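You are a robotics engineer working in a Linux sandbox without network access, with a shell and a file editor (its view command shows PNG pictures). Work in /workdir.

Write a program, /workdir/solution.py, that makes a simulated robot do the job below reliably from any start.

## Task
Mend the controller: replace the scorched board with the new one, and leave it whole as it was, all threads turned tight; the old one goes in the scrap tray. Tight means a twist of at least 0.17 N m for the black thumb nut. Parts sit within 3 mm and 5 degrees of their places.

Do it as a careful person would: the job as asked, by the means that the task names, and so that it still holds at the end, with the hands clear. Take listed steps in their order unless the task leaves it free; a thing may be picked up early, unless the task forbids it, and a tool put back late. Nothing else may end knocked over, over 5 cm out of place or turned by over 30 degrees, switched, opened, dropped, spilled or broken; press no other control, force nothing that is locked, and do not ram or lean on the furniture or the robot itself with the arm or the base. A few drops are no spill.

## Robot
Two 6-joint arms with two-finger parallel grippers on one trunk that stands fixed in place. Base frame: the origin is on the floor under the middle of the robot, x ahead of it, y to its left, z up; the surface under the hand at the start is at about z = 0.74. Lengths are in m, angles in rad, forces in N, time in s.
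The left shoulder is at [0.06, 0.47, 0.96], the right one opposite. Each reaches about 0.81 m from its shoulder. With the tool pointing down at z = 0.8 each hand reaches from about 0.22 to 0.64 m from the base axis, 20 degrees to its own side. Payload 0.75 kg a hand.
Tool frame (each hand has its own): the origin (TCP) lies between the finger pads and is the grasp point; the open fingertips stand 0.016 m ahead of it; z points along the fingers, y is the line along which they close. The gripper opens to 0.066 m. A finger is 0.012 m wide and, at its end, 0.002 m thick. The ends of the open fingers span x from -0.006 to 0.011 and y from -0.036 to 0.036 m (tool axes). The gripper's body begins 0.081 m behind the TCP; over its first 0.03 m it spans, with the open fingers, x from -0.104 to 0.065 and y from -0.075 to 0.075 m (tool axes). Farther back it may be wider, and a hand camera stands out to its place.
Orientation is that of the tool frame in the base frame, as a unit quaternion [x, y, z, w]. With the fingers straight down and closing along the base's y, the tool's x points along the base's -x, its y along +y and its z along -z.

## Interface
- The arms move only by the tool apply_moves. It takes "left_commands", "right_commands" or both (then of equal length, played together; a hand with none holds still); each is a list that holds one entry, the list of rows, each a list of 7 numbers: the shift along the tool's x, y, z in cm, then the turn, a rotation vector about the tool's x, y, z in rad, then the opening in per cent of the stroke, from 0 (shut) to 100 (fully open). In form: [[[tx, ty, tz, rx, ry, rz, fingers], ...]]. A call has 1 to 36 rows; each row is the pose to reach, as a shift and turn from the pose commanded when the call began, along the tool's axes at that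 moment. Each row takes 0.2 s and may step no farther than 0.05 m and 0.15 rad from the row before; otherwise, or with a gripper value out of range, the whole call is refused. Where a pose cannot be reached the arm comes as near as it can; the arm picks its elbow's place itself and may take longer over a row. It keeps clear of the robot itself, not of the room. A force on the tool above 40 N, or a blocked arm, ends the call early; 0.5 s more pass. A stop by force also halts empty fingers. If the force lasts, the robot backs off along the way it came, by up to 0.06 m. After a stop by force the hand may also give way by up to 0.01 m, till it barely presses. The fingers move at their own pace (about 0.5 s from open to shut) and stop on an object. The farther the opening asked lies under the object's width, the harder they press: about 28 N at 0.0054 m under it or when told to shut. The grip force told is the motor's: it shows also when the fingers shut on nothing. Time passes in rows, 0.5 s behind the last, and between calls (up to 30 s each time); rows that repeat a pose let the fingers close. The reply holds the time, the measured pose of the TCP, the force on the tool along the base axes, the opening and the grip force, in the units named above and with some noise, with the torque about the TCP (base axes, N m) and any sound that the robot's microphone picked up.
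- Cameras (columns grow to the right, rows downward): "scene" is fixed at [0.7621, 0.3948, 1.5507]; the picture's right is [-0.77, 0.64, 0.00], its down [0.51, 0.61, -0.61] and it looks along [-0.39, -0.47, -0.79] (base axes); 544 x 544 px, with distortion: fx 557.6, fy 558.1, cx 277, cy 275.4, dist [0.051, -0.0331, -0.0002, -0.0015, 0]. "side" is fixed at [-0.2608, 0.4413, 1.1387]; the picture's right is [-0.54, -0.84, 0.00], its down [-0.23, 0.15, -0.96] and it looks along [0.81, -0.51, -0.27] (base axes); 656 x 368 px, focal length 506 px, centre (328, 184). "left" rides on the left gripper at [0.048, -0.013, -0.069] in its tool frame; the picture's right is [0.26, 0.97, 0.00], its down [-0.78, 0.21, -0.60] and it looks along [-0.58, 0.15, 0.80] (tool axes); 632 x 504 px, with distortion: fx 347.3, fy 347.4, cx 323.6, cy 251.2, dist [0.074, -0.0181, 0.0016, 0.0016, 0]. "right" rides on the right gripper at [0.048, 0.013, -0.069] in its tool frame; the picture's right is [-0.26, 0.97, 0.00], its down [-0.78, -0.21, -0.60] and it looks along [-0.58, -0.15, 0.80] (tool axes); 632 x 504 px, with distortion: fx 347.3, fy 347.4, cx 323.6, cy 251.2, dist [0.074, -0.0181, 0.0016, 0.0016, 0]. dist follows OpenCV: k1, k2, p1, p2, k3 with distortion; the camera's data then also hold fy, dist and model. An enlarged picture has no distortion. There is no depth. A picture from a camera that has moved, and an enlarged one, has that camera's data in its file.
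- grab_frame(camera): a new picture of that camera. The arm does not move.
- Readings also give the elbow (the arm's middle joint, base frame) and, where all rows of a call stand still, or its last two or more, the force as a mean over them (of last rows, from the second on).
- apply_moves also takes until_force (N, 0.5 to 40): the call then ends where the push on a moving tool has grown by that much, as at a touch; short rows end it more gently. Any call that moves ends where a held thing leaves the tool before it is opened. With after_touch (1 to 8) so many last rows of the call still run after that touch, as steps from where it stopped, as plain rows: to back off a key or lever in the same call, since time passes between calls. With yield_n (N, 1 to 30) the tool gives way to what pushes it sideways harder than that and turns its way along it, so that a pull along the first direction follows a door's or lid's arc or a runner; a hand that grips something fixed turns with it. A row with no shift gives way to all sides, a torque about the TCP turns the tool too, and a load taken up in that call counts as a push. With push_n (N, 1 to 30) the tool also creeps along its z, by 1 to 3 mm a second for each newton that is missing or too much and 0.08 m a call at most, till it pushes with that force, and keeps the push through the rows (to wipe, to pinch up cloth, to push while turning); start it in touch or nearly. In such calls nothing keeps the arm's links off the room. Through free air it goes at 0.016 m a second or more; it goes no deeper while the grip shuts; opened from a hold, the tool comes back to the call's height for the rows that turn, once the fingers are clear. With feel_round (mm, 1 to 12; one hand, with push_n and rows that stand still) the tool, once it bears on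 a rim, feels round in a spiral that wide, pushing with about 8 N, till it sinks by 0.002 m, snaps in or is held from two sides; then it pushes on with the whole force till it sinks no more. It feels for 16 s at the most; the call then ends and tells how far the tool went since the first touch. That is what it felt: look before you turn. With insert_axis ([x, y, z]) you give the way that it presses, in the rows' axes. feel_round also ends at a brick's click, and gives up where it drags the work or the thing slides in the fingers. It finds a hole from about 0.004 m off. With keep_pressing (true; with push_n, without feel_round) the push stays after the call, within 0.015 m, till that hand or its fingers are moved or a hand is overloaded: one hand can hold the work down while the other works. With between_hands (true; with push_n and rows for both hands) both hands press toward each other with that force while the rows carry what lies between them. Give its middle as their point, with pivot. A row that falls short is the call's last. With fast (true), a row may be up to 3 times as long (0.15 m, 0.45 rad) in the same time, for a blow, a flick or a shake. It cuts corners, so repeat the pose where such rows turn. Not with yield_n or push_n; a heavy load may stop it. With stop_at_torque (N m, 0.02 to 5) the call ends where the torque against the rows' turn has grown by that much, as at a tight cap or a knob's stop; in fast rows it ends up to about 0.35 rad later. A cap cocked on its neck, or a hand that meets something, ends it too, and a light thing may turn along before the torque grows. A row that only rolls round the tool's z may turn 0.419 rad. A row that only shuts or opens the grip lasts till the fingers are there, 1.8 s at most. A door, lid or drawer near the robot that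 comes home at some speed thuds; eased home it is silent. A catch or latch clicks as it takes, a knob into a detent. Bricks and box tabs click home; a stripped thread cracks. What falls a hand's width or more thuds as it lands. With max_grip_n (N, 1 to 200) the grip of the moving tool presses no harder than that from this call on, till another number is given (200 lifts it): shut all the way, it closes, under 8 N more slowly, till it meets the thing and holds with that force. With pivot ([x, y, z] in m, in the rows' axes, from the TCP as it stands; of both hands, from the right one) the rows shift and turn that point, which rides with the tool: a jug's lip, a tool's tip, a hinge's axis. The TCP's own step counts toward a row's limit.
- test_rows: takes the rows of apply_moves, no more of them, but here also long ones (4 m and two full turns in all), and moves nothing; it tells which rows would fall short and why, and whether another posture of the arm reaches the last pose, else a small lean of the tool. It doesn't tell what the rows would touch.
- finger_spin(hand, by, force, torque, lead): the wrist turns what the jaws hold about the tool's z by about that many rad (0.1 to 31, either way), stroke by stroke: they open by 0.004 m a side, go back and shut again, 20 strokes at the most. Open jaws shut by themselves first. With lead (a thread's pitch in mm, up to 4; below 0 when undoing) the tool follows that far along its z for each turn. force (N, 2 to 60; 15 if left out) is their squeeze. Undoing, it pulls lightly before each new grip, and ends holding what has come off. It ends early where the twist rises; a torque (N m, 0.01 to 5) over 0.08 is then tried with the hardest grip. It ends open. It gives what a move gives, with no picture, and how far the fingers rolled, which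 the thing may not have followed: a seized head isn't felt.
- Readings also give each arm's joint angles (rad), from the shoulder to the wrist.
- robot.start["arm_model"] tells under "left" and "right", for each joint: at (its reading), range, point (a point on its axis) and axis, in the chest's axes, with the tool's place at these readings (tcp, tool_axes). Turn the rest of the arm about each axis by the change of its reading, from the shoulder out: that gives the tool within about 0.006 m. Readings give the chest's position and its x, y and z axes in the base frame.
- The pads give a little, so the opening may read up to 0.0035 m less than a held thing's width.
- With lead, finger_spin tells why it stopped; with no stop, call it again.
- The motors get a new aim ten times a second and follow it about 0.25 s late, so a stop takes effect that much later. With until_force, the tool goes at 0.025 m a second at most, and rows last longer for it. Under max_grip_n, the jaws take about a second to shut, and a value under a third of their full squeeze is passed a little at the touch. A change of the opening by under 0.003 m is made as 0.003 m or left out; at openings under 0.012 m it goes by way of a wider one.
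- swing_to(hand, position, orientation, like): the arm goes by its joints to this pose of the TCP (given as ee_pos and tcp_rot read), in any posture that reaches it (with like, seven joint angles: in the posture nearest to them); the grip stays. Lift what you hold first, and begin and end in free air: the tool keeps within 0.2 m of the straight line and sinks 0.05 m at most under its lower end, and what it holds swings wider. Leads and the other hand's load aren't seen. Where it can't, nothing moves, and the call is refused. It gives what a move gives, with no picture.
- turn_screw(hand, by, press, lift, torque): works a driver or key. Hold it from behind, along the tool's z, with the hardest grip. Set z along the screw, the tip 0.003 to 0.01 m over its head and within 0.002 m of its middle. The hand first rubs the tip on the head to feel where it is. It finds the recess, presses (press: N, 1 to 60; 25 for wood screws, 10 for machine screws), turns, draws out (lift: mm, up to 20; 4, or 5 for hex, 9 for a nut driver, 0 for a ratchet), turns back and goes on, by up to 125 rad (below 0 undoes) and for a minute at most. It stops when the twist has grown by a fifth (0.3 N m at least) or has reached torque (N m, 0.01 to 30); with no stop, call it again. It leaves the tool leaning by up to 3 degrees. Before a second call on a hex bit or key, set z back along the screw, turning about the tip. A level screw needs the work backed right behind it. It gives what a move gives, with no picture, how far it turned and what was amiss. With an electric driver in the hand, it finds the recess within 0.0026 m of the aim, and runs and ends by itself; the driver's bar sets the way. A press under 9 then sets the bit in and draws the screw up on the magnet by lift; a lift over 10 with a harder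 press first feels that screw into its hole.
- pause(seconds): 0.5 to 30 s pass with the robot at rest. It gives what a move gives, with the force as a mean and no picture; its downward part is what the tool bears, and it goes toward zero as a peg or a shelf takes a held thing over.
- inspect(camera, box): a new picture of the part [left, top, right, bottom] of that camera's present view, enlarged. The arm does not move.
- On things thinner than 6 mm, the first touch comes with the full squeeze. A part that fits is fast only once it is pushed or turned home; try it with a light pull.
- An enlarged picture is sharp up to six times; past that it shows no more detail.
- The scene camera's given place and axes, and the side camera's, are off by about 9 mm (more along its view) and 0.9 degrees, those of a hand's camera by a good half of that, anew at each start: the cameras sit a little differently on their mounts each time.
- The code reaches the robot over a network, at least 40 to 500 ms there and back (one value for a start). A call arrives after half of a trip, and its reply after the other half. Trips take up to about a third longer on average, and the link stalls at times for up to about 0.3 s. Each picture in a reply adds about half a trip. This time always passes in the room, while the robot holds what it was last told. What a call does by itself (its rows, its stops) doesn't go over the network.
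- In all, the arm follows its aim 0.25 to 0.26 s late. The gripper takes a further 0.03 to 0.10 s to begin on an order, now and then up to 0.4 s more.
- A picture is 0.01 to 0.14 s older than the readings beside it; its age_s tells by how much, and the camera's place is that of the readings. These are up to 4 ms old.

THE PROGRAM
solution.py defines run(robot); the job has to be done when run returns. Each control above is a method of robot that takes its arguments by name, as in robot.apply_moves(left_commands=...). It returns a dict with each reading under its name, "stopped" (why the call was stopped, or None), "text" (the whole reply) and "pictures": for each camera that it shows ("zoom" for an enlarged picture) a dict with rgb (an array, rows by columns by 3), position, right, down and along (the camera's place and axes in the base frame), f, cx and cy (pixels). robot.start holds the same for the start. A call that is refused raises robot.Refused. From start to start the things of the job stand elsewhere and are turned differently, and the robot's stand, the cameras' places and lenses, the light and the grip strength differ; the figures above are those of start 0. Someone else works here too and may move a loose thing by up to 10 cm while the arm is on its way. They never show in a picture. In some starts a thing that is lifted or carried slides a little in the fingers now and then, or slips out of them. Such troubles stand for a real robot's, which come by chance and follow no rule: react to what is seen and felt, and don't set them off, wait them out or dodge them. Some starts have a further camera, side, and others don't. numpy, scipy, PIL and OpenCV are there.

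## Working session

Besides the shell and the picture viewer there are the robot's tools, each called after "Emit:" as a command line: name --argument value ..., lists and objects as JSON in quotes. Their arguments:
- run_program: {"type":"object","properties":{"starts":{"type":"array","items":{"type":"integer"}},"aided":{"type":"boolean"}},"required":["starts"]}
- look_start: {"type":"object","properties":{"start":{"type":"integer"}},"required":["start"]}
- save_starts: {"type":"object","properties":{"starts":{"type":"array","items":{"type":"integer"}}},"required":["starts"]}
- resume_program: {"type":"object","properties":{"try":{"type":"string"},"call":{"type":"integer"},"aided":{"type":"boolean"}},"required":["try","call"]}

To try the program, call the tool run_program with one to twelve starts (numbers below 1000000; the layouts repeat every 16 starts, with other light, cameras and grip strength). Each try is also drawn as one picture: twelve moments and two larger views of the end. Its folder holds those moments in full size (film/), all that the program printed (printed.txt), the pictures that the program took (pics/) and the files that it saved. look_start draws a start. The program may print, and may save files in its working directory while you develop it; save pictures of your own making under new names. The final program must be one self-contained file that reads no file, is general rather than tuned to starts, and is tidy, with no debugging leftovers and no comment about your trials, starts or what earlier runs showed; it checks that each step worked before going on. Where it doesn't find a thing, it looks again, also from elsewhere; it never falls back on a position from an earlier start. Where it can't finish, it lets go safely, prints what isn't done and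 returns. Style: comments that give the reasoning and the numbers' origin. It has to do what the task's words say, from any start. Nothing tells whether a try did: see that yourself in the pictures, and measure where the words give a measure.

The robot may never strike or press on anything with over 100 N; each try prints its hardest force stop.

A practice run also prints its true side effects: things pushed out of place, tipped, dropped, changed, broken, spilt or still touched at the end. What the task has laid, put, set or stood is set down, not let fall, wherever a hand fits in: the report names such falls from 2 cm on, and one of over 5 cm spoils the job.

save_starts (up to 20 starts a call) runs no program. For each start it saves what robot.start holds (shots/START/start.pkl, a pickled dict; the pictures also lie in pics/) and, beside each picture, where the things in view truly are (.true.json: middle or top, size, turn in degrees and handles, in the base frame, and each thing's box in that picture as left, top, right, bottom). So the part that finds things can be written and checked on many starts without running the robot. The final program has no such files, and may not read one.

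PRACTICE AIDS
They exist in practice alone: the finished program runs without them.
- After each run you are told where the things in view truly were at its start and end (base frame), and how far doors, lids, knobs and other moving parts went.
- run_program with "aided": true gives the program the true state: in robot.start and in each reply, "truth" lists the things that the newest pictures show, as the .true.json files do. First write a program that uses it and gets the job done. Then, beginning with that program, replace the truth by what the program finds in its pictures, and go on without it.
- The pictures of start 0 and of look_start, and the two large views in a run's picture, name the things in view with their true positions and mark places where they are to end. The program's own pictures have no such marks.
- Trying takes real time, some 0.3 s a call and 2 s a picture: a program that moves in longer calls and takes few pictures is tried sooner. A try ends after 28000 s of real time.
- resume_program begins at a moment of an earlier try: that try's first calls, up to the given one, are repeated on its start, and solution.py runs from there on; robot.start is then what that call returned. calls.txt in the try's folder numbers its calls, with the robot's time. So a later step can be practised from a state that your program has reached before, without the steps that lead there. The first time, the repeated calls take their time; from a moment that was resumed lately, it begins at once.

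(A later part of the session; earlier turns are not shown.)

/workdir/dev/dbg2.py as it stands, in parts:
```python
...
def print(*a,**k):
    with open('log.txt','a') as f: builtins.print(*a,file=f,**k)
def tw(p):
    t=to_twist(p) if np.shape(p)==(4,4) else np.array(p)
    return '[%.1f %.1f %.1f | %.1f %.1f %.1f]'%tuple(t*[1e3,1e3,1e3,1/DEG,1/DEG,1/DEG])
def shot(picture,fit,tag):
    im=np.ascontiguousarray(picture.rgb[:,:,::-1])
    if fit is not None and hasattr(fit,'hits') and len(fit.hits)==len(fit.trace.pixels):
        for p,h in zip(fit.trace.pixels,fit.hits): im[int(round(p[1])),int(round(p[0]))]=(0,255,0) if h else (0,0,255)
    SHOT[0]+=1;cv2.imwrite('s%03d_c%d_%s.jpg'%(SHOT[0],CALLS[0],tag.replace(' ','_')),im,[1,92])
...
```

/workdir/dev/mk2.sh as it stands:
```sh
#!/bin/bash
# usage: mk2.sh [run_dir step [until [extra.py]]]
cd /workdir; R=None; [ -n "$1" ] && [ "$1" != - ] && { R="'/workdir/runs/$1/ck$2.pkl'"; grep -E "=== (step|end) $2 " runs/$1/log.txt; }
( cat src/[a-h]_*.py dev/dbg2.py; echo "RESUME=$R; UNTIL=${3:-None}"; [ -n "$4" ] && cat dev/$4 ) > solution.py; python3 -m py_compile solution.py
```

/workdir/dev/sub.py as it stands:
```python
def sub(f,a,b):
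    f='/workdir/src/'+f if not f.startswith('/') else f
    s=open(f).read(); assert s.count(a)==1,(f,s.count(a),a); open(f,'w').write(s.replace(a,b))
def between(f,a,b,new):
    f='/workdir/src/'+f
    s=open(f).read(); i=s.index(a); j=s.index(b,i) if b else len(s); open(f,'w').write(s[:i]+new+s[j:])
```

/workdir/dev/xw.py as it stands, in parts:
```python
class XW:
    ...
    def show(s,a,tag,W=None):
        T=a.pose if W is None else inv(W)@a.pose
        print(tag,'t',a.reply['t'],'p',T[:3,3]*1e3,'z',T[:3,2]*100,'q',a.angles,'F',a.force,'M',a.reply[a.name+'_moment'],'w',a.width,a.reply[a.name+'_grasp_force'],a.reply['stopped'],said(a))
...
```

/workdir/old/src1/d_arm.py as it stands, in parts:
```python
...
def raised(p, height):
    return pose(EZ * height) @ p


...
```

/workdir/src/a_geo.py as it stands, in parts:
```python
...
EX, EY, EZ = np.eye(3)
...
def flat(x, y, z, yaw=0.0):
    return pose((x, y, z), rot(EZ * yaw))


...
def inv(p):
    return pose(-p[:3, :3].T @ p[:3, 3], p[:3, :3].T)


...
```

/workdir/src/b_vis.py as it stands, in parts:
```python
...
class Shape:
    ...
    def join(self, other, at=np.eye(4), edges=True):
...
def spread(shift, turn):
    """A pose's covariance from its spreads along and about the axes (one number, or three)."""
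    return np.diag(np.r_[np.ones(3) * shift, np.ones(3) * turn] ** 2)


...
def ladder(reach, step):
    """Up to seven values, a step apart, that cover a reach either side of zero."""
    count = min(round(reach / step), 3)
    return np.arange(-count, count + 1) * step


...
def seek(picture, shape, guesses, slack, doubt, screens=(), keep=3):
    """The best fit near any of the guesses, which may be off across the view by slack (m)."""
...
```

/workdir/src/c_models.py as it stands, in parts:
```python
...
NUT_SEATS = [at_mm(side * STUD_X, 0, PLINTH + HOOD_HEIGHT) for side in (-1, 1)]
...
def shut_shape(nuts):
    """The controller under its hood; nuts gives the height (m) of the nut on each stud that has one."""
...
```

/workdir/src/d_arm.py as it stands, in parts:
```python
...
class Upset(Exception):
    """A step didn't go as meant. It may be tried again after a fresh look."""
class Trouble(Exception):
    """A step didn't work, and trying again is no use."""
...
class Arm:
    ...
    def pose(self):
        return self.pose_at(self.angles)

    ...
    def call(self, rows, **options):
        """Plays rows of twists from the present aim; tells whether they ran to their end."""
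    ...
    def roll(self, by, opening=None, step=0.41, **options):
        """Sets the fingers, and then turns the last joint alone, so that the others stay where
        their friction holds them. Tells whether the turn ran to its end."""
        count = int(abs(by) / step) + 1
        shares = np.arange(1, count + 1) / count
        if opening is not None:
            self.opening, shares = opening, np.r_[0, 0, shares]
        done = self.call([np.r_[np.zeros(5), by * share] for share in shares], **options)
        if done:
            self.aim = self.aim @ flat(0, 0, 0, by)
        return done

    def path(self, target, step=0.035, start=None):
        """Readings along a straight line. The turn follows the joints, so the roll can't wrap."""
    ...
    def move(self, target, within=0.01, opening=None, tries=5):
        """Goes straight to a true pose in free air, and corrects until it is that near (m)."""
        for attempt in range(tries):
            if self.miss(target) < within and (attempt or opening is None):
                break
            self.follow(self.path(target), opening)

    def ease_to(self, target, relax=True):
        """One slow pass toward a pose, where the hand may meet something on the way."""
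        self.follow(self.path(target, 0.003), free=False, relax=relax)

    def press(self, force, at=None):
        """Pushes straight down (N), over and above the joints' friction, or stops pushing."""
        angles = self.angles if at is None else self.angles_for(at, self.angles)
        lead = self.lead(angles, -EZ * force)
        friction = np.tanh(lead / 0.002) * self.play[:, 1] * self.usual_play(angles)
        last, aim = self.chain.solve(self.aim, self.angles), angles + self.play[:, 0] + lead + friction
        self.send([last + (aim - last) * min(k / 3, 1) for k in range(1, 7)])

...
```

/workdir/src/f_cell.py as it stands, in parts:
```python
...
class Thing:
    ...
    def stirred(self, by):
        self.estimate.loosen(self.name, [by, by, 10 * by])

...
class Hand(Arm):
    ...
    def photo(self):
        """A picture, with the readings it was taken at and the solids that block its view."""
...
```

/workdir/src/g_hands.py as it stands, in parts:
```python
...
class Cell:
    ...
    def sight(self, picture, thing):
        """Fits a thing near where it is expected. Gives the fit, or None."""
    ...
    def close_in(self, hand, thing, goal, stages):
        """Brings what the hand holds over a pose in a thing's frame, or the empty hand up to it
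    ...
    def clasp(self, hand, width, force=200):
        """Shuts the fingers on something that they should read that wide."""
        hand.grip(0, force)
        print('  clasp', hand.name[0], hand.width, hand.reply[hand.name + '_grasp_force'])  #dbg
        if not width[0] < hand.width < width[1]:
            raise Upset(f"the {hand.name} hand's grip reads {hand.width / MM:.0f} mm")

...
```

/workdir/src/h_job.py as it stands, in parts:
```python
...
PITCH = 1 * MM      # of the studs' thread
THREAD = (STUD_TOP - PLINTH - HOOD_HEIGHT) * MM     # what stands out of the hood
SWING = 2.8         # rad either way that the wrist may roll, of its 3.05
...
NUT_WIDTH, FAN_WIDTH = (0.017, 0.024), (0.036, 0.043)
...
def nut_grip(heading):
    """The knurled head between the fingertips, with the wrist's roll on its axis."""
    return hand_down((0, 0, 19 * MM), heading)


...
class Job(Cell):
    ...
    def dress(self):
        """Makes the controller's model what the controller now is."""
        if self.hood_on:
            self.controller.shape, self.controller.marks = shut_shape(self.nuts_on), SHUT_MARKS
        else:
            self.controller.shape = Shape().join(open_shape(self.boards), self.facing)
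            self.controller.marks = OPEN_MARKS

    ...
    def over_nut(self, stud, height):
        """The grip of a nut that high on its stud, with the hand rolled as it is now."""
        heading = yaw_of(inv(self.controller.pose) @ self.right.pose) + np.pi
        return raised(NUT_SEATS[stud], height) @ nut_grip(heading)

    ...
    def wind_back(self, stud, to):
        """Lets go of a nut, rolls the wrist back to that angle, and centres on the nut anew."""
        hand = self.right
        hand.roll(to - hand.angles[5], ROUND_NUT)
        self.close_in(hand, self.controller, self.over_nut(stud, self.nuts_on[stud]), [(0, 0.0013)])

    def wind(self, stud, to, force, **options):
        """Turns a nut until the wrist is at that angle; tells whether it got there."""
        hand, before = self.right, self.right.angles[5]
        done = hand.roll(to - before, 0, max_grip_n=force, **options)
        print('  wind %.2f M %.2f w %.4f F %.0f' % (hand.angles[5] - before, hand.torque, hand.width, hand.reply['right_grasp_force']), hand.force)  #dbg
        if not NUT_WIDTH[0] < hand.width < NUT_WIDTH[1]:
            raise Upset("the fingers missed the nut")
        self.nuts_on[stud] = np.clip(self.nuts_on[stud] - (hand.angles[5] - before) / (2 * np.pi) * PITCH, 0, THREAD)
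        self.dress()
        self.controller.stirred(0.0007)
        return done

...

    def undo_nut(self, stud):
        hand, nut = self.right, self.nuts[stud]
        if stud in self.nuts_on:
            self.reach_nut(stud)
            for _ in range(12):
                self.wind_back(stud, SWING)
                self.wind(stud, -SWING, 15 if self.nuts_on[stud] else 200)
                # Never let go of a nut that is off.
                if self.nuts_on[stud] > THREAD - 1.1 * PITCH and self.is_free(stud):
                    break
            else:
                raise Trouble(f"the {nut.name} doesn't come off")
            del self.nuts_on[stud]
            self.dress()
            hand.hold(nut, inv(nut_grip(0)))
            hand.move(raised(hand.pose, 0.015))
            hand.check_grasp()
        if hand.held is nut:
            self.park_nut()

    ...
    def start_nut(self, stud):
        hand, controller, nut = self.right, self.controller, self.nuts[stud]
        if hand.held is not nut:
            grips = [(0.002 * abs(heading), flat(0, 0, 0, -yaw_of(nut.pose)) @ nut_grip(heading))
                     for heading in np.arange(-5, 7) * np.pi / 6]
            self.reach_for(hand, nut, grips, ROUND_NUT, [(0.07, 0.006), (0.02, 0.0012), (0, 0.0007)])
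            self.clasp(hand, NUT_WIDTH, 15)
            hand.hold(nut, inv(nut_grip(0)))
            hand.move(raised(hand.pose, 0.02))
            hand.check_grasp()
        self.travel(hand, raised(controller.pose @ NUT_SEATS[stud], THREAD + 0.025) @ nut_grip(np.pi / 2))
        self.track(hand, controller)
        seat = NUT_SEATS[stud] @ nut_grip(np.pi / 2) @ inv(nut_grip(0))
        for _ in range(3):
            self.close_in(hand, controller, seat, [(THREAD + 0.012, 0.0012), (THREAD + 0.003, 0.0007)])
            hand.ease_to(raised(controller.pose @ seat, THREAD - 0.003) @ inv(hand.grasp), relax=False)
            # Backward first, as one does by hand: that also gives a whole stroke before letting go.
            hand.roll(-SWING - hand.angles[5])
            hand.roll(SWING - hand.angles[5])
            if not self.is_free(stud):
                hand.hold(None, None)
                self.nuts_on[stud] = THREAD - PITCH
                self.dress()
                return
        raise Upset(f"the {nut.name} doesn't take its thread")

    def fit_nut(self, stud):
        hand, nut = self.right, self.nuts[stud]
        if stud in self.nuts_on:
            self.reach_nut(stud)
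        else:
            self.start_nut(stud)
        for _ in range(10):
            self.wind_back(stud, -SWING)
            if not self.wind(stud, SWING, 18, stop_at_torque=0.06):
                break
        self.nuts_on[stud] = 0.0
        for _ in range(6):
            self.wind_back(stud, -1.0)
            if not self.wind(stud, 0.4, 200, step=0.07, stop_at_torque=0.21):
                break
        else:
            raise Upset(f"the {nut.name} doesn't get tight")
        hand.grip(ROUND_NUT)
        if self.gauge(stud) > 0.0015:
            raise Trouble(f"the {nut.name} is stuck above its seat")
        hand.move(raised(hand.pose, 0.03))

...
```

```bash
cd /workdir/runs; sed -n 22,72p 033_start51/log.txt | grep -v "see r" | cut -c1-120; echo; sed -n 62,108p 033_start59/log.txt | grep -v "see r"| cut -c1-120; grep -h gauge 03[23]*/log.txt | awk '$0~/count [0-9]\.[0-9]/ && $0!~/count 0.0/ {print $6, $12}' | sort -n | awk '{printf "%s/%s ", $1,$2}'
```

```text
  stage 0.000 miss 0.7 [-0.3 0.7 -0.0 | 0.2 0.0 -0.2]
  clasp r 0.0395 33.2
  grasp controller 0.67/128 [0.7 0.1 0.1 | 0.1 0.3 0.3] w 0.0395
  grasp controller 0.64/127 [0.7 0.0 0.2 | -0.0 0.3 0.3] w 0.0395
  touch 0.002 [-0.8 -0.5 -1.4 | 0.1 0.3 0.1] [ 1.8  1.3 -5.1]
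  touch 0.006 [-1.4 -0.5 -5.4 | -0.1 0.4 0.1] [-1.9 -2.2 -0.8]
=== step 3 undo the left nut call 42 t 85.4 cpu 24
  stage 0.050 miss 2.6 [0.4 0.4 4.2 | 0.8 -0.3 -0.0]
  stage 0.020 miss 1.1 [0.3 0.9 -1.0 | -0.0 0.0 0.0]
  stage 0.000 miss 1.3 [0.6 1.2 0.3 | 0.1 -0.0 -0.0]
  wind -5.58 M 0.05 w 0.0206 F 33 [-3.2 -4.2  4. ]
  stage 0.000 miss 1.5 [-1.5 0.4 0.2 | -0.3 -0.0 0.6]
  wind -5.55 M 0.02 w 0.0210 F 12 [-2.5 -1.8 -0.1]
  stage 0.000 miss 1.7 [0.5 1.7 0.1 | 0.2 -0.1 -0.2]
  wind -5.55 M -0.01 w 0.0206 F 12 [-3.8 -4.4  3.1]
  stage 0.000 miss 1.6 [-1.5 -0.3 -0.1 | -0.2 0.1 0.7]
  wind -5.54 M -0.00 w 0.0213 F 13 [-0.9  0.8  0.9]
  stage 0.000 miss 1.2 [0.7 0.9 -0.7 | 0.1 -0.1 -0.1]
  wind -5.56 M 0.03 w 0.0206 F 13 [-1.  -1.7  3.3]
  stage 0.000 miss 0.8 [-0.1 0.6 -0.9 | 0.1 -0.0 0.3]
  wind -5.56 M 0.00 w 0.0210 F 13 [-2.  -2.4 -0.5]
  stage 0.000 miss 0.4 [0.1 0.1 -0.6 | -0.1 -0.1 0.1]
  wind -5.56 M -0.01 w 0.0210 F 16 [0.3 0.9 1.1]
  gauge 0.73/93 0.16/8 [-0.1 -0.2 4.5 | 0.0 -0.0 -0.0] count 6.2 [ 1.4  2.8 -1.9]
  stage 0.000 miss 1.1 [-0.1 1.1 -0.4 | 0.1 -0.1 -0.2]
  wind -5.58 M -0.01 w 0.0206 F 16 [ 0.5  1.3 -0.3]
  gauge 0.70/91 0.18/9 [-0.0 -0.2 2.6 | 0.0 -0.0 -0.0] count 6.5 [-0.6 -0.9 -2.9]
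  stage 0.000 miss 1.4 [0.8 1.1 -0.5 | -0.1 0.0 -0.1]
  wind -5.57 M 0.08 w 0.0206 F 13 [-0.8  2.8  0.2]
  gauge 0.72/108 0.79/41 [0.8 -0.1 9.7 | 0.0 0.0 0.0] count 6.5 [-0.4 -0.8 -3. ]
  grasp left nut 0.91/47 [-5.1 -0.1 2.6 | -0.1 1.8 -0.0] w 0.0203
  STOP 92 stopped in row 4 (right hand): the held thing left the tool; the commanded pose is now the measured one
  HEARD 92 ['heard: thud, thud, thud']
Trying again, since the right hand was stopped in row 4 (right hand): the held thing left the tool; the commanded pose i
DROP left nut [290.0 -30.9 842.5 | 2.5 0.5 -153.4]
  MISS r left nut 0.00/0
  MISS r left nut 0.39/21

  stage 0.050 miss 2.1 [-0.9 1.9 -0.9 | -0.2 0.4 0.0]
  stage 0.020 miss 1.0 [-0.8 0.6 -0.4 | 0.2 0.0 -0.0]
  stage 0.000 miss 1.5 [1.0 -0.9 -1.1 | 0.1 -0.0 0.1]
  wind -5.60 M 0.02 w 0.0205 F 23 [-1.6 -1.2  3.9]
  stage 0.000 miss 1.4 [-0.7 -1.0 -0.9 | -0.2 0.3 0.2]
  wind -5.58 M -0.01 w 0.0207 F 13 [ 2.  -0.6  0.8]
  stage 0.000 miss 2.5 [-2.4 0.5 -0.6 | -0.2 0.1 0.3]
  stage 0.000 miss 1.5 [-1.2 0.9 -0.8 | 0.1 0.0 0.3]
  wind -5.56 M -0.05 w 0.0212 F 13 [-1.8 -0.4  2.2]
  stage 0.000 miss 1.3 [-1.1 -0.5 -1.1 | -0.1 0.1 0.3]
  wind -5.55 M -0.01 w 0.0207 F 13 [-2.9 -2.9  1.9]
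  stage 0.000 miss 1.4 [-1.3 0.3 -0.7 | -0.0 0.0 0.4]
  wind -5.55 M 0.04 w 0.0208 F 13 [0.4 0.3 4.8]
  stage 0.000 miss 1.5 [-1.4 -0.3 -0.3 | -0.2 0.2 0.2]
  wind -5.54 M 0.03 w 0.0208 F 13 [-3.4 -5.4  4.6]
  stage 0.000 miss 1.2 [-1.1 -0.5 0.1 | -0.1 0.1 0.6]
  wind -5.57 M 0.00 w 0.0211 F 14 [0.3 0.2 2. ]
  gauge 0.91/130 0.79/44 [0.6 -0.1 8.1 | 0.0 0.0 0.0] count 6.2 [-0.4  0.1 -2.9]
  stage 0.000 miss 1.2 [-1.1 -0.3 0.6 | -0.2 0.2 0.6]
  wind -5.56 M 0.00 w 0.0212 F 13 [-1.  -0.3  0.7]
  gauge 0.89/133 0.81/47 [0.4 0.0 8.9 | 0.0 0.0 0.0] count 6.5 [-0.8 -1.2 -2.4]
  stage 0.000 miss 1.0 [-0.9 -0.4 0.4 | 0.0 0.0 -0.0]
  wind -5.57 M 0.01 w 0.0207 F 14 [-1.5  0.7  0.7]
  gauge 0.90/127 0.79/43 [0.8 -0.3 8.9 | 0.0 0.0 -0.0] count 6.5 [-0.7 -0.8 -2.8]
  stage 0.000 miss 1.1 [-1.1 -0.1 0.3 | -0.1 0.1 0.7]
  wind -5.57 M 0.00 w 0.0212 F 14 [0.7 0.4 1. ]
  gauge 0.91/131 0.85/48 [1.0 -0.3 8.6 | 0.0 0.0 0.0] count 6.5 [-0.   0.7 -2.9]
  stage 0.000 miss 1.3 [-1.3 -0.1 0.0 | -0.0 0.2 -0.1]
  wind -5.57 M 0.01 w 0.0211 F 13 [-0.6  0.5  0.1]
  gauge 0.92/141 0.83/46 [0.0 0.1 8.4 | 0.0 0.0 0.0] count 6.5 [ 1.8  1.7 -1.6]
  stage 0.000 miss 0.9 [-0.9 0.0 0.3 | -0.1 -0.2 -0.1]
  wind -5.57 M 0.01 w 0.0207 F 13 [ 0.3 -0.2  0.8]
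2.4/6.5 2.6/6.5 4.5/6.2 4.6/6.5 6.4/6.2 7.5/6.2 8.1/6.2 8.3/6.5 8.4/6.5 8.6/6.5 8.9/6.5 8.9/6.5 9.6/6.2 9.7/6.5 10.2/6.2 10.4/6.2 10.5/6.2 10.6/6.2 10.7/6.2 10.8/6.5 10.9/6.2 11.0/6.2 11.1/6.2 11.2/6.2 11.2/6.2 11.5/6.2 11.5/6.2 11.5/6.2 11.6/6.2 11.6/6.2 11.6/6.5 11.7/6.2 11.7/6.2 11.7/6.2 11.8/6.2 11.9/6.2 12.0/6.2 12.3/6.2 12.6/6.2 12.8/6.2 13.0/6.2 13.1/6.2 13.8/6.2 14.2/6.2 15.4/6.2 19.8/6.2 
```

```bash
cd /workdir; python3 - <<'E'
exec(open('dev/sub.py').read())
sub('d_arm.py','''        done = self.call([np.r_[np.zeros(5), by * share] for share in shares], **options)
        if done:
            self.aim = self.aim @ flat(0, 0, 0, by)
        return done''','''        done = self.call([np.r_[np.zeros(5), by * share] for share in shares], **options)
        if done:
            self.aim = self.aim @ flat(0, 0, 0, by)
        elif "torque" not in self.reply["stopped"]:
            raise Upset(f"the {self.name} hand was {self.reply['stopped']}")
        return done''')
sub('d_arm.py','''Tells whether the turn ran to its end."""''','''Tells whether the turn ran to its end, or to a torque."""''')
between('h_job.py','''    def wind(self, stud''','''    def undo_nut''','''    def wind(self, stud, to, force, pull=0.0, **options):
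        """Turns a nut until the wrist is at that angle; tells whether it got there."""
        hand, before = self.right, self.right.angles[5]
        if pull:
            self.clasp(hand, NUT_WIDTH, force)
            hand.press(-pull)
        done = hand.roll(to - before, 0, max_grip_n=force, **options)
        print('  wind %.2f M %.2f w %.4f F %.0f' % (hand.angles[5] - before, hand.torque, hand.width, hand.reply['right_grasp_force']), hand.force)  #dbg
        if not NUT_WIDTH[0] < hand.width < NUT_WIDTH[1]:
            raise Upset("the fingers missed the nut")
        self.nuts_on[stud] = np.clip(self.nuts_on[stud] - (hand.angles[5] - before) / (2 * np.pi) * PITCH, 0, THREAD)
        self.dress()
        self.controller.stirred(0.0007)
        return done

    def gauge(self, stud, aside):
        """How high the nut at the fingers is above its seat, if it is about that far (m) off the
        stud's axis at most. None, if it or the hood doesn't show."""
        picture, nut, hand = self.right.photo(), self.nuts[stud], self.right
        shape = shut_shape({other: height for other, height in self.nuts_on.items() if other != stud})
        self.controller.shape = shape.join(nut.shape, inv(self.controller.pose) @ hand.pose @ inv(nut_grip(0)), False)
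        hood = self.sight(picture, self.controller)
        self.dress()
        if not hood:
            return None
        seat = hood.seen @ NUT_SEATS[stud]
        height = (inv(seat) @ hand.eye @ inv(nut_grip(0)))[2, 3]
        fit = seek(picture, nut.shape, [seat @ pose(EZ * (height + more)) for more in ladder(0.006, 0.003)],
                   3 * aside, spread((aside, aside, 0.01), 0.01), picture.fingers)
        print('  gauge %.2f/%d %.2f/%d' % (hood.share, hood.count, fit.share, fit.count), tw(inv(seat) @ fit.seen), 'hand %.1f count %.1f' % (height * 1e3, self.nuts_on.get(stud, 9e-3) * 1e3), self.right.force); shot(picture, fit, 'gauge')  #dbg
        return (inv(seat) @ fit.seen)[2, 3] if fit.share > 0.5 else None

    def is_free(self, stud):
        """A light pull on the nut in the fingers: does it leave the stud? If it holds, that end
        of the controller rises a little with it, so the height is taken against the hood."""
        hand, height = self.right, None
        start = self.controller.pose @ self.over_nut(stud, THREAD - PITCH)
        for lift in (0.007, 0.011, 0.011, 0.014):
            hand.ease_to(raised(hand.pose, start[2, 3] + lift - hand.pose[2, 3]), relax=False)
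            self.controller.stirred(0.001)
            height = self.gauge(stud, 0.002)
            if height is None:
                hand.roll(-0.8 * np.sign(hand.angles[5]))
            elif height > THREAD + 0.002:
                return True
            elif height < THREAD - 0.0005 or hand.pose[2, 3] > start[2, 3] + 0.006:
                break
        hand.ease_to(raised(hand.pose, start[2, 3] - hand.pose[2, 3]))
        if height is None:
            raise Upset("the nut isn't seen on its stud")
        return False

''')
sub('h_job.py','''                self.wind(stud, -SWING, 15 if self.nuts_on[stud] else 200)
''','''                # A nut that is pressed down jams at the thread's end, so draw it up toward there.
                self.wind(stud, -SWING, 15 if self.nuts_on[stud] else 200, 2.0 * (self.nuts_on[stud] > THREAD - 2.5 * PITCH))
''')
sub('h_job.py','''[(0, 0.0013)])''','''[(0, 0.001)])''')
between('h_job.py','''        seat = NUT_SEATS[stud] @ nut_grip(np.pi / 2) @ inv(nut_grip(0))
''','''            if not self.is_free(stud):''','''        for _ in range(3):
            hand.move(raised(controller.pose @ self.over_nut(stud, 0), THREAD + 0.012), 0.002)
            hand.roll(-SWING - hand.angles[5])
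            seat = self.over_nut(stud, 0) @ inv(nut_grip(0))
            self.close_in(hand, controller, seat, [(THREAD + 0.012, 0.0012), (THREAD + 0.003, 0.0007)])
            hand.ease_to(raised(controller.pose @ seat, THREAD - 0.003) @ inv(hand.grasp), relax=False)
            hand.roll(SWING - hand.angles[5])
''')
sub('h_job.py','''        if self.gauge(stud) > 0.0015:
            raise Trouble(f"the {nut.name} is stuck above its seat")''','''        height = self.gauge(stud, 0.0006)
        if height is None or height > 0.0015:
            self.nuts_on[stud] = height or 0.0
            raise Upset(f"the {nut.name} isn't seen down on the hood")''')
E
cat > dev/x6.py <<'E'

def mend(job):
    job.dress()
    for t in job.things: t.__dict__.setdefault('lost', False)
E
dev/mk2.sh; grep -h "=== step 11" runs/033_start5[347]/log.txt runs/033_start60/log.txt; dev/mk2.sh 033_start53 11 None x6.py
```

```text
=== step 11 tighten the left nut call 297 t 679.8 cpu 49
=== step 11 tighten the left nut call 262 t 511.3 cpu 41
=== step 11 tighten the left nut call 269 t 532.1 cpu 44
=== step 11 tighten the left nut call 274 t 598.7 cpu 45
=== step 11 tighten the left nut call 297 t 679.8 cpu 49
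```

Emit:
run_program --starts '[51]'

```text
start 51: the program ran to its end; ended at 1052 s after 213 calls; force stops 0; side effects: none; picture: runs/034_start51/film.png
truly, at the start (base frame, m): controller base middle [0.405, -0.108, 0.78], turned -152.0 degrees; fan hood middle [0.405, -0.108, 0.791], turned -152.0 degrees; board middle [0.393, -0.283, 0.773], turned -110.0 degrees; black thumb nut middle [0.46, -0.078, 0.821], turned -152.0 degrees; black thumb nut middle [0.349, -0.137, 0.821], turned -152.0 degrees; scrap top [0.445, 0.18, 0.744], turned -90.0 degrees; card rest middle [0.394, -0.28, 0.751], turned -110.0 degrees; scrap tray middle [0.445, 0.18, 0.754], turned -90.0 degrees; controller leaflet middle [0.67, -0.116, 0.873], turned -74.0 degrees
truly, at the end (base frame, m): controller base middle [0.405, -0.108, 0.78], turned -152.0 degrees; fan hood middle [0.405, -0.108, 0.791], turned -152.0 degrees; board middle [0.393, -0.283, 0.773], turned -110.0 degrees; black thumb nut middle [0.46, -0.078, 0.821], turned -152.0 degrees; black thumb nut middle [0.349, -0.137, 0.821], turned -152.0 degrees; scrap top [0.445, 0.18, 0.744], turned -90.0 degrees; scrap tray middle [0.445, 0.18, 0.754], turned -90.0 degrees
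FAILED at step 11
```

```bash
cd /workdir; dev/mk2.sh; tail -1 solution.py
```

```text
RESUME=None; UNTIL=None
```

Emit:
run_program --starts '[51,59,53,60]'

```text
start 51: the program ran to its end; ended at 944 s after 493 calls; force stops 0; side effects: none; picture: runs/035_start51/film.png
truly, at the start (base frame, m): controller base middle [0.405, -0.108, 0.78], turned -152.0 degrees; fan hood middle [0.405, -0.108, 0.791], turned -152.0 degrees; board middle [0.393, -0.283, 0.773], turned -110.0 degrees; black thumb nut middle [0.46, -0.078, 0.821], turned -152.0 degrees; black thumb nut middle [0.349, -0.137, 0.821], turned -152.0 degrees; scrap top [0.445, 0.18, 0.744], turned -90.0 degrees; card rest middle [0.394, -0.28, 0.751], turned -110.0 degrees; scrap tray middle [0.445, 0.18, 0.754], turned -90.0 degrees; controller leaflet middle [0.67, -0.116, 0.873], turned -74.0 degrees
truly, at the end (base frame, m): controller base middle [0.405, -0.113, 0.78], turned -152.0 degrees; fan hood middle [0.405, -0.113, 0.791], turned -152.0 degrees; board middle [0.376, -0.128, 0.781], turned -152.0 degrees; black thumb nut middle [0.461, -0.084, 0.821], turned -117.0 degrees; black thumb nut middle [0.349, -0.142, 0.821], turned -101.0 degrees; scorched board middle [0.45, 0.178, 0.75], turned 90.0 degrees; scrap top [0.446, 0.179, 0.744], turned -90.0 degrees; card rest middle [0.394, -0.28, 0.751], turned -110.0 degrees; controller leaflet middle [0.67, -0.116, 0.873], turned -74.0 degrees; label middle [0.443, 0.55, 0.815], turned -90.0 degrees; scrap tray middle [0.446, 0.179, 0.754], turned -90.0 degrees; label feeder middle [0.476, 0.55, 0.777], turned -90.0 degrees; mailer right inner wall middle [0.357, 0.703, 0.741], turned to 0.0 degrees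 (shut 90.0, open 0.0)
truly, parts that move: mailer right inner wall turns from 90 (shut) to 0 (open) degrees: 0 at the start, 0 to 0 on the way, 0 at the end

start 59: the program ran to its end; ended at 805 s after 461 calls; force stops 0; side effects: none; picture: runs/035_start59/film.png
truly, at the start (base frame, m): controller base middle [0.46, -0.128, 0.78], turned -104.0 degrees; fan hood middle [0.46, -0.128, 0.791], turned -104.0 degrees; board middle [0.555, -0.301, 0.773], turned -78.0 degrees; black thumb nut middle [0.476, -0.067, 0.821], turned -104.0 degrees; black thumb nut middle [0.445, -0.189, 0.821], turned -104.0 degrees; scrap top [0.495, 0.13, 0.744], turned -90.0 degrees; scrap tray middle [0.495, 0.13, 0.754], turned -90.0 degrees; card rest middle [0.554, -0.298, 0.751], turned -78.0 degrees; controller leaflet middle [0.715, -0.034, 0.873], turned -89.0 degrees
truly, at the end (base frame, m): controller base middle [0.351, -0.056, 0.78], turned -89.0 degrees; fan hood middle [0.351, -0.056, 0.791], turned -89.0 degrees; board middle [0.352, -0.089, 0.781], turned -89.0 degrees; black thumb nut middle [0.447, 0.218, 0.747], turned -96.0 degrees; black thumb nut middle [0.313, -0.196, 0.747], turned 159.0 degrees; scorched board middle [0.5, 0.131, 0.75], turned 91.0 degrees; scrap top [0.495, 0.13, 0.744], turned -90.0 degrees; scrap tray middle [0.495, 0.13, 0.754], turned -90.0 degrees; controller leaflet middle [0.715, -0.034, 0.873], turned -89.0 degrees; card rest middle [0.554, -0.298, 0.751], turned -78.0 degrees
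FAILED at step 11

start 53: the program ran to its end; ended at 855 s after 406 calls; force stops 0; side effects: none; picture: runs/035_start53/film.png
truly, at the start (base frame, m): controller base middle [0.311, -0.047, 0.78], turned -66.0 degrees; fan hood middle [0.311, -0.047, 0.791], turned -66.0 degrees; board middle [0.425, -0.197, 0.773], turned -97.0 degrees; black thumb nut middle [0.285, 0.011, 0.821], turned -66.0 degrees; black thumb nut middle [0.336, -0.104, 0.821], turned -66.0 degrees; scrap top [0.395, 0.23, 0.744], turned -90.0 degrees; card rest middle [0.425, -0.194, 0.751], turned -97.0 degrees; scrap tray middle [0.395, 0.23, 0.754], turned -90.0 degrees; controller leaflet middle [0.635, 0.075, 0.873], turned -105.0 degrees
truly, at the end (base frame, m): controller base middle [0.305, -0.009, 0.78], turned -83.0 degrees; fan hood middle [0.305, -0.01, 0.791], turned -83.0 degrees; board middle [0.309, -0.042, 0.781], turned -83.0 degrees; black thumb nut middle [0.298, 0.053, 0.826], turned 114.0 degrees; black thumb nut middle [0.311, -0.273, 0.747], turned 106.0 degrees; scorched board middle [0.4, 0.228, 0.75], turned -90.0 degrees; scrap top [0.395, 0.231, 0.744], turned -90.0 degrees; scrap tray middle [0.395, 0.231, 0.754], turned -90.0 degrees; card rest middle [0.425, -0.193, 0.751], turned -97.0 degrees; label middle [0.393, 0.6, 0.815], turned -90.0 degrees; label feeder middle [0.426, 0.6, 0.777], turned -90.0 degrees
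FAILED at step 11

start 60: the program ran to its end; ended at 1017 s after 474 calls; force stops 0; side effects: none; picture: runs/035_start60/film.png
truly, at the start (base frame, m): controller base middle [0.45, -0.169, 0.78], turned -75.0 degrees; fan hood middle [0.45, -0.169, 0.791], turned -75.0 degrees; board middle [0.314, -0.336, 0.773], turned -106.0 degrees; black thumb nut middle [0.433, -0.108, 0.821], turned -75.0 degrees; black thumb nut middle [0.467, -0.229, 0.821], turned -75.0 degrees; scrap top [0.445, 0.13, 0.744], turned -90.0 degrees; card rest middle [0.315, -0.333, 0.751], turned -106.0 degrees; scrap tray middle [0.445, 0.13, 0.754], turned -90.0 degrees; controller leaflet middle [0.645, -0.186, 0.873], turned -99.0 degrees
truly, at the end (base frame, m): controller base middle [0.452, -0.173, 0.78], turned -75.0 degrees; fan hood middle [0.452, -0.174, 0.791], turned -75.0 degrees; board middle [0.46, -0.205, 0.781], turned -75.0 degrees; black thumb nut middle [0.435, -0.112, 0.821], turned 79.0 degrees; black thumb nut middle [0.468, -0.234, 0.821], turned -89.0 degrees; scorched board middle [0.447, 0.131, 0.75], turned 89.0 degrees; scrap top [0.445, 0.13, 0.744], turned -90.0 degrees; controller leaflet middle [0.645, -0.186, 0.873], turned -99.0 degrees; card rest middle [0.314, -0.333, 0.751], turned -106.0 degrees; label middle [0.443, 0.5, 0.815], turned -90.0 degrees; label feeder middle [0.476, 0.5, 0.777], turned -90.0 degrees; scrap tray middle [0.445, 0.13, 0.754], turned -90.0 degrees; mailer right inner wall middle [0.357, 0.653, 0.741], turned to 0.0 degrees (shut 90.0, open 0.0); mailer right wall top middle [0.357, 0.693, 0.741], turned to 0.0 degrees (shut 90.0, open 0.0)
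truly, parts that move: mailer right inner wall turns from 90 (shut) to 0 (open) degrees: 0 at the start, 0 to 0 on the way, 0 at the end; mailer right wall top turns from 90 (shut) to 0 (open) degrees: 0 at the start, 0 to 0 on the way, 0 at the end
```

```bash
cd /workdir; dev/sum 4 130 10; grep -h gauge runs/035*/log.txt | cut -c1-110
```

```text
## runs/035_start51/ === end 14 call 493 t 943.9
## runs/035_start53/ === step 11 tighten the left nut call 306 t 678.8 cpu 41
226:Trying again, since the nut isn't seen on its stud.
229:Trying again, since the controller isn't where it was.
230:  STOP 370 stopped in row 5 (right hand): the held thing left the tool; the commanded pose is now the measured one
231:Trying again, since the right hand was stopped in row 5 (right hand): the held thing left the tool; the commanded pose is now 
232:DROP left nut [289.1 -21.2 959.2 | 1.9 -1.2 16.0]
240:Trying again, since the left nut isn't found.
246:Trying again, since the left nut isn't found.
266:    raise Upset(f"the {hand.name} hand can't get at the {thing.name}")
267:<run_path>.Upset: the right hand can't get at the left nut
## runs/035_start59/ === step 11 tighten the left nut call 340 t 612.8 cpu 45
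197:  STOP 309 stopped in row 5 (right hand): the held thing left the tool; the commanded pose is now the measured one
198:Trying again, since the right hand was stopped in row 5 (right hand): the held thing left the tool; the commanded pose is now 
199:DROP hood [403.4 -379.5 759.5 | 0.2 -0.0 -150.0]
243:  HEARD 382 ['heard: thud']
249:Trying again, since the fingers missed the nut.
255:Trying again, since the controller isn't where it was.
262:Trying again, since the controller isn't where it was.
269:Trying again, since the controller isn't where it was.
276:Trying again, since the controller isn't where it was.
300:    raise Upset(f"the {thing.name} isn't where it was")
## runs/035_start60/ === end 14 call 474 t 1015.9
  gauge 0.79/40 0.74/38 [0.9 -0.5 11.0 | 0.1 0.1 -0.0] hand 11.7 count 6.2 [ 0.1 -0.  -2.1]
  gauge 0.86/92 0.72/38 [-0.1 -0.6 11.1 | 0.1 -0.0 0.0] hand 11.5 count 6.2 [-0.4 -0.5 -2.9]
  gauge 0.76/154 0.71/36 [0.4 -0.4 4.6 | 0.0 0.2 0.0] hand 4.8 count 9.0 [-0.8 -3.2 -7.6]
  gauge 0.94/29 0.81/45 [-0.3 -0.3 -0.0 | 0.0 -0.2 -0.0] hand 1.7 count 0.0 [-0.3 -0.2  0.1]
  gauge 0.68/39 0.87/48 [-0.4 6.4 15.3 | -0.1 0.0 -0.0] hand 15.7 count 9.0 [ 0.2  1.  -8.8]
  gauge 0.94/50 0.85/44 [-0.1 -0.2 5.1 | 0.1 0.1 0.0] hand 8.5 count 9.0 [ 0.7  1.8 -7.7]
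  gauge 0.87/260 0.64/35 [0.2 -0.2 -0.1 | -0.0 -0.1 -0.0] hand 1.2 count 0.0 [-0.9 -1.  -0.3]
  gauge 0.72/89 0.74/37 [1.0 -0.6 11.7 | 0.1 0.0 -0.0] hand 12.9 count 6.2 [-0.1 -0.3 -2.7]
  gauge 0.83/128 0.77/40 [0.3 -0.6 10.9 | 0.1 -0.0 -0.0] hand 12.0 count 6.2 [-0.5 -0.1 -2.9]
  gauge 0.55/106 0.61/32 [-0.4 0.1 6.8 | 0.0 0.1 0.0] hand 5.1 count 9.0 [ 1.1  0.2 -7.5]
  gauge 0.75/60 0.80/44 [1.9 -0.2 9.4 | 0.0 0.0 -0.0] hand 10.1 count 6.2 [-0.6 -0.9 -2.9]
  gauge 0.94/142 0.81/44 [0.3 -0.1 12.7 | 0.1 -0.0 -0.0] hand 11.8 count 6.2 [-0.1 -0.1 -3.3]
  gauge 0.69/100 0.77/41 [-3.1 0.7 8.3 | -0.0 -0.1 0.0] hand 10.3 count 9.0 [-0.1 -0.1 -3. ]
  gauge 0.81/148 0.83/46 [-0.3 -0.2 9.2 | 0.1 0.0 0.0] hand 9.7 count 6.2 [-0.2 -1.  -3. ]
  gauge 0.66/181 0.85/47 [-0.6 -0.0 8.9 | 0.1 -0.1 0.0] hand 10.7 count 6.2 [-0.3 -0.  -3.1]
  gauge 0.91/111 0.82/46 [0.1 -0.9 3.9 | 0.0 0.1 0.0] hand 3.5 count 9.0 [-1.1 -2.7 -7.5]
  gauge 0.79/61 0.72/39 [-0.3 0.4 1.0 | -0.1 -0.2 0.0] hand -0.7 count 0.0 [ 0.8  1.3 -0.2]
  gauge 0.55/56 0.83/44 [2.7 -0.2 5.1 | 0.1 0.1 -0.0] hand 5.6 count 9.0 [ 0.5  2.1 -8.7]
  gauge 0.63/78 0.51/32 [-0.5 -0.1 1.3 | 0.0 -0.1 -0.0] hand -0.7 count 0.0 [ 0.7  0.6 -0.2]
```

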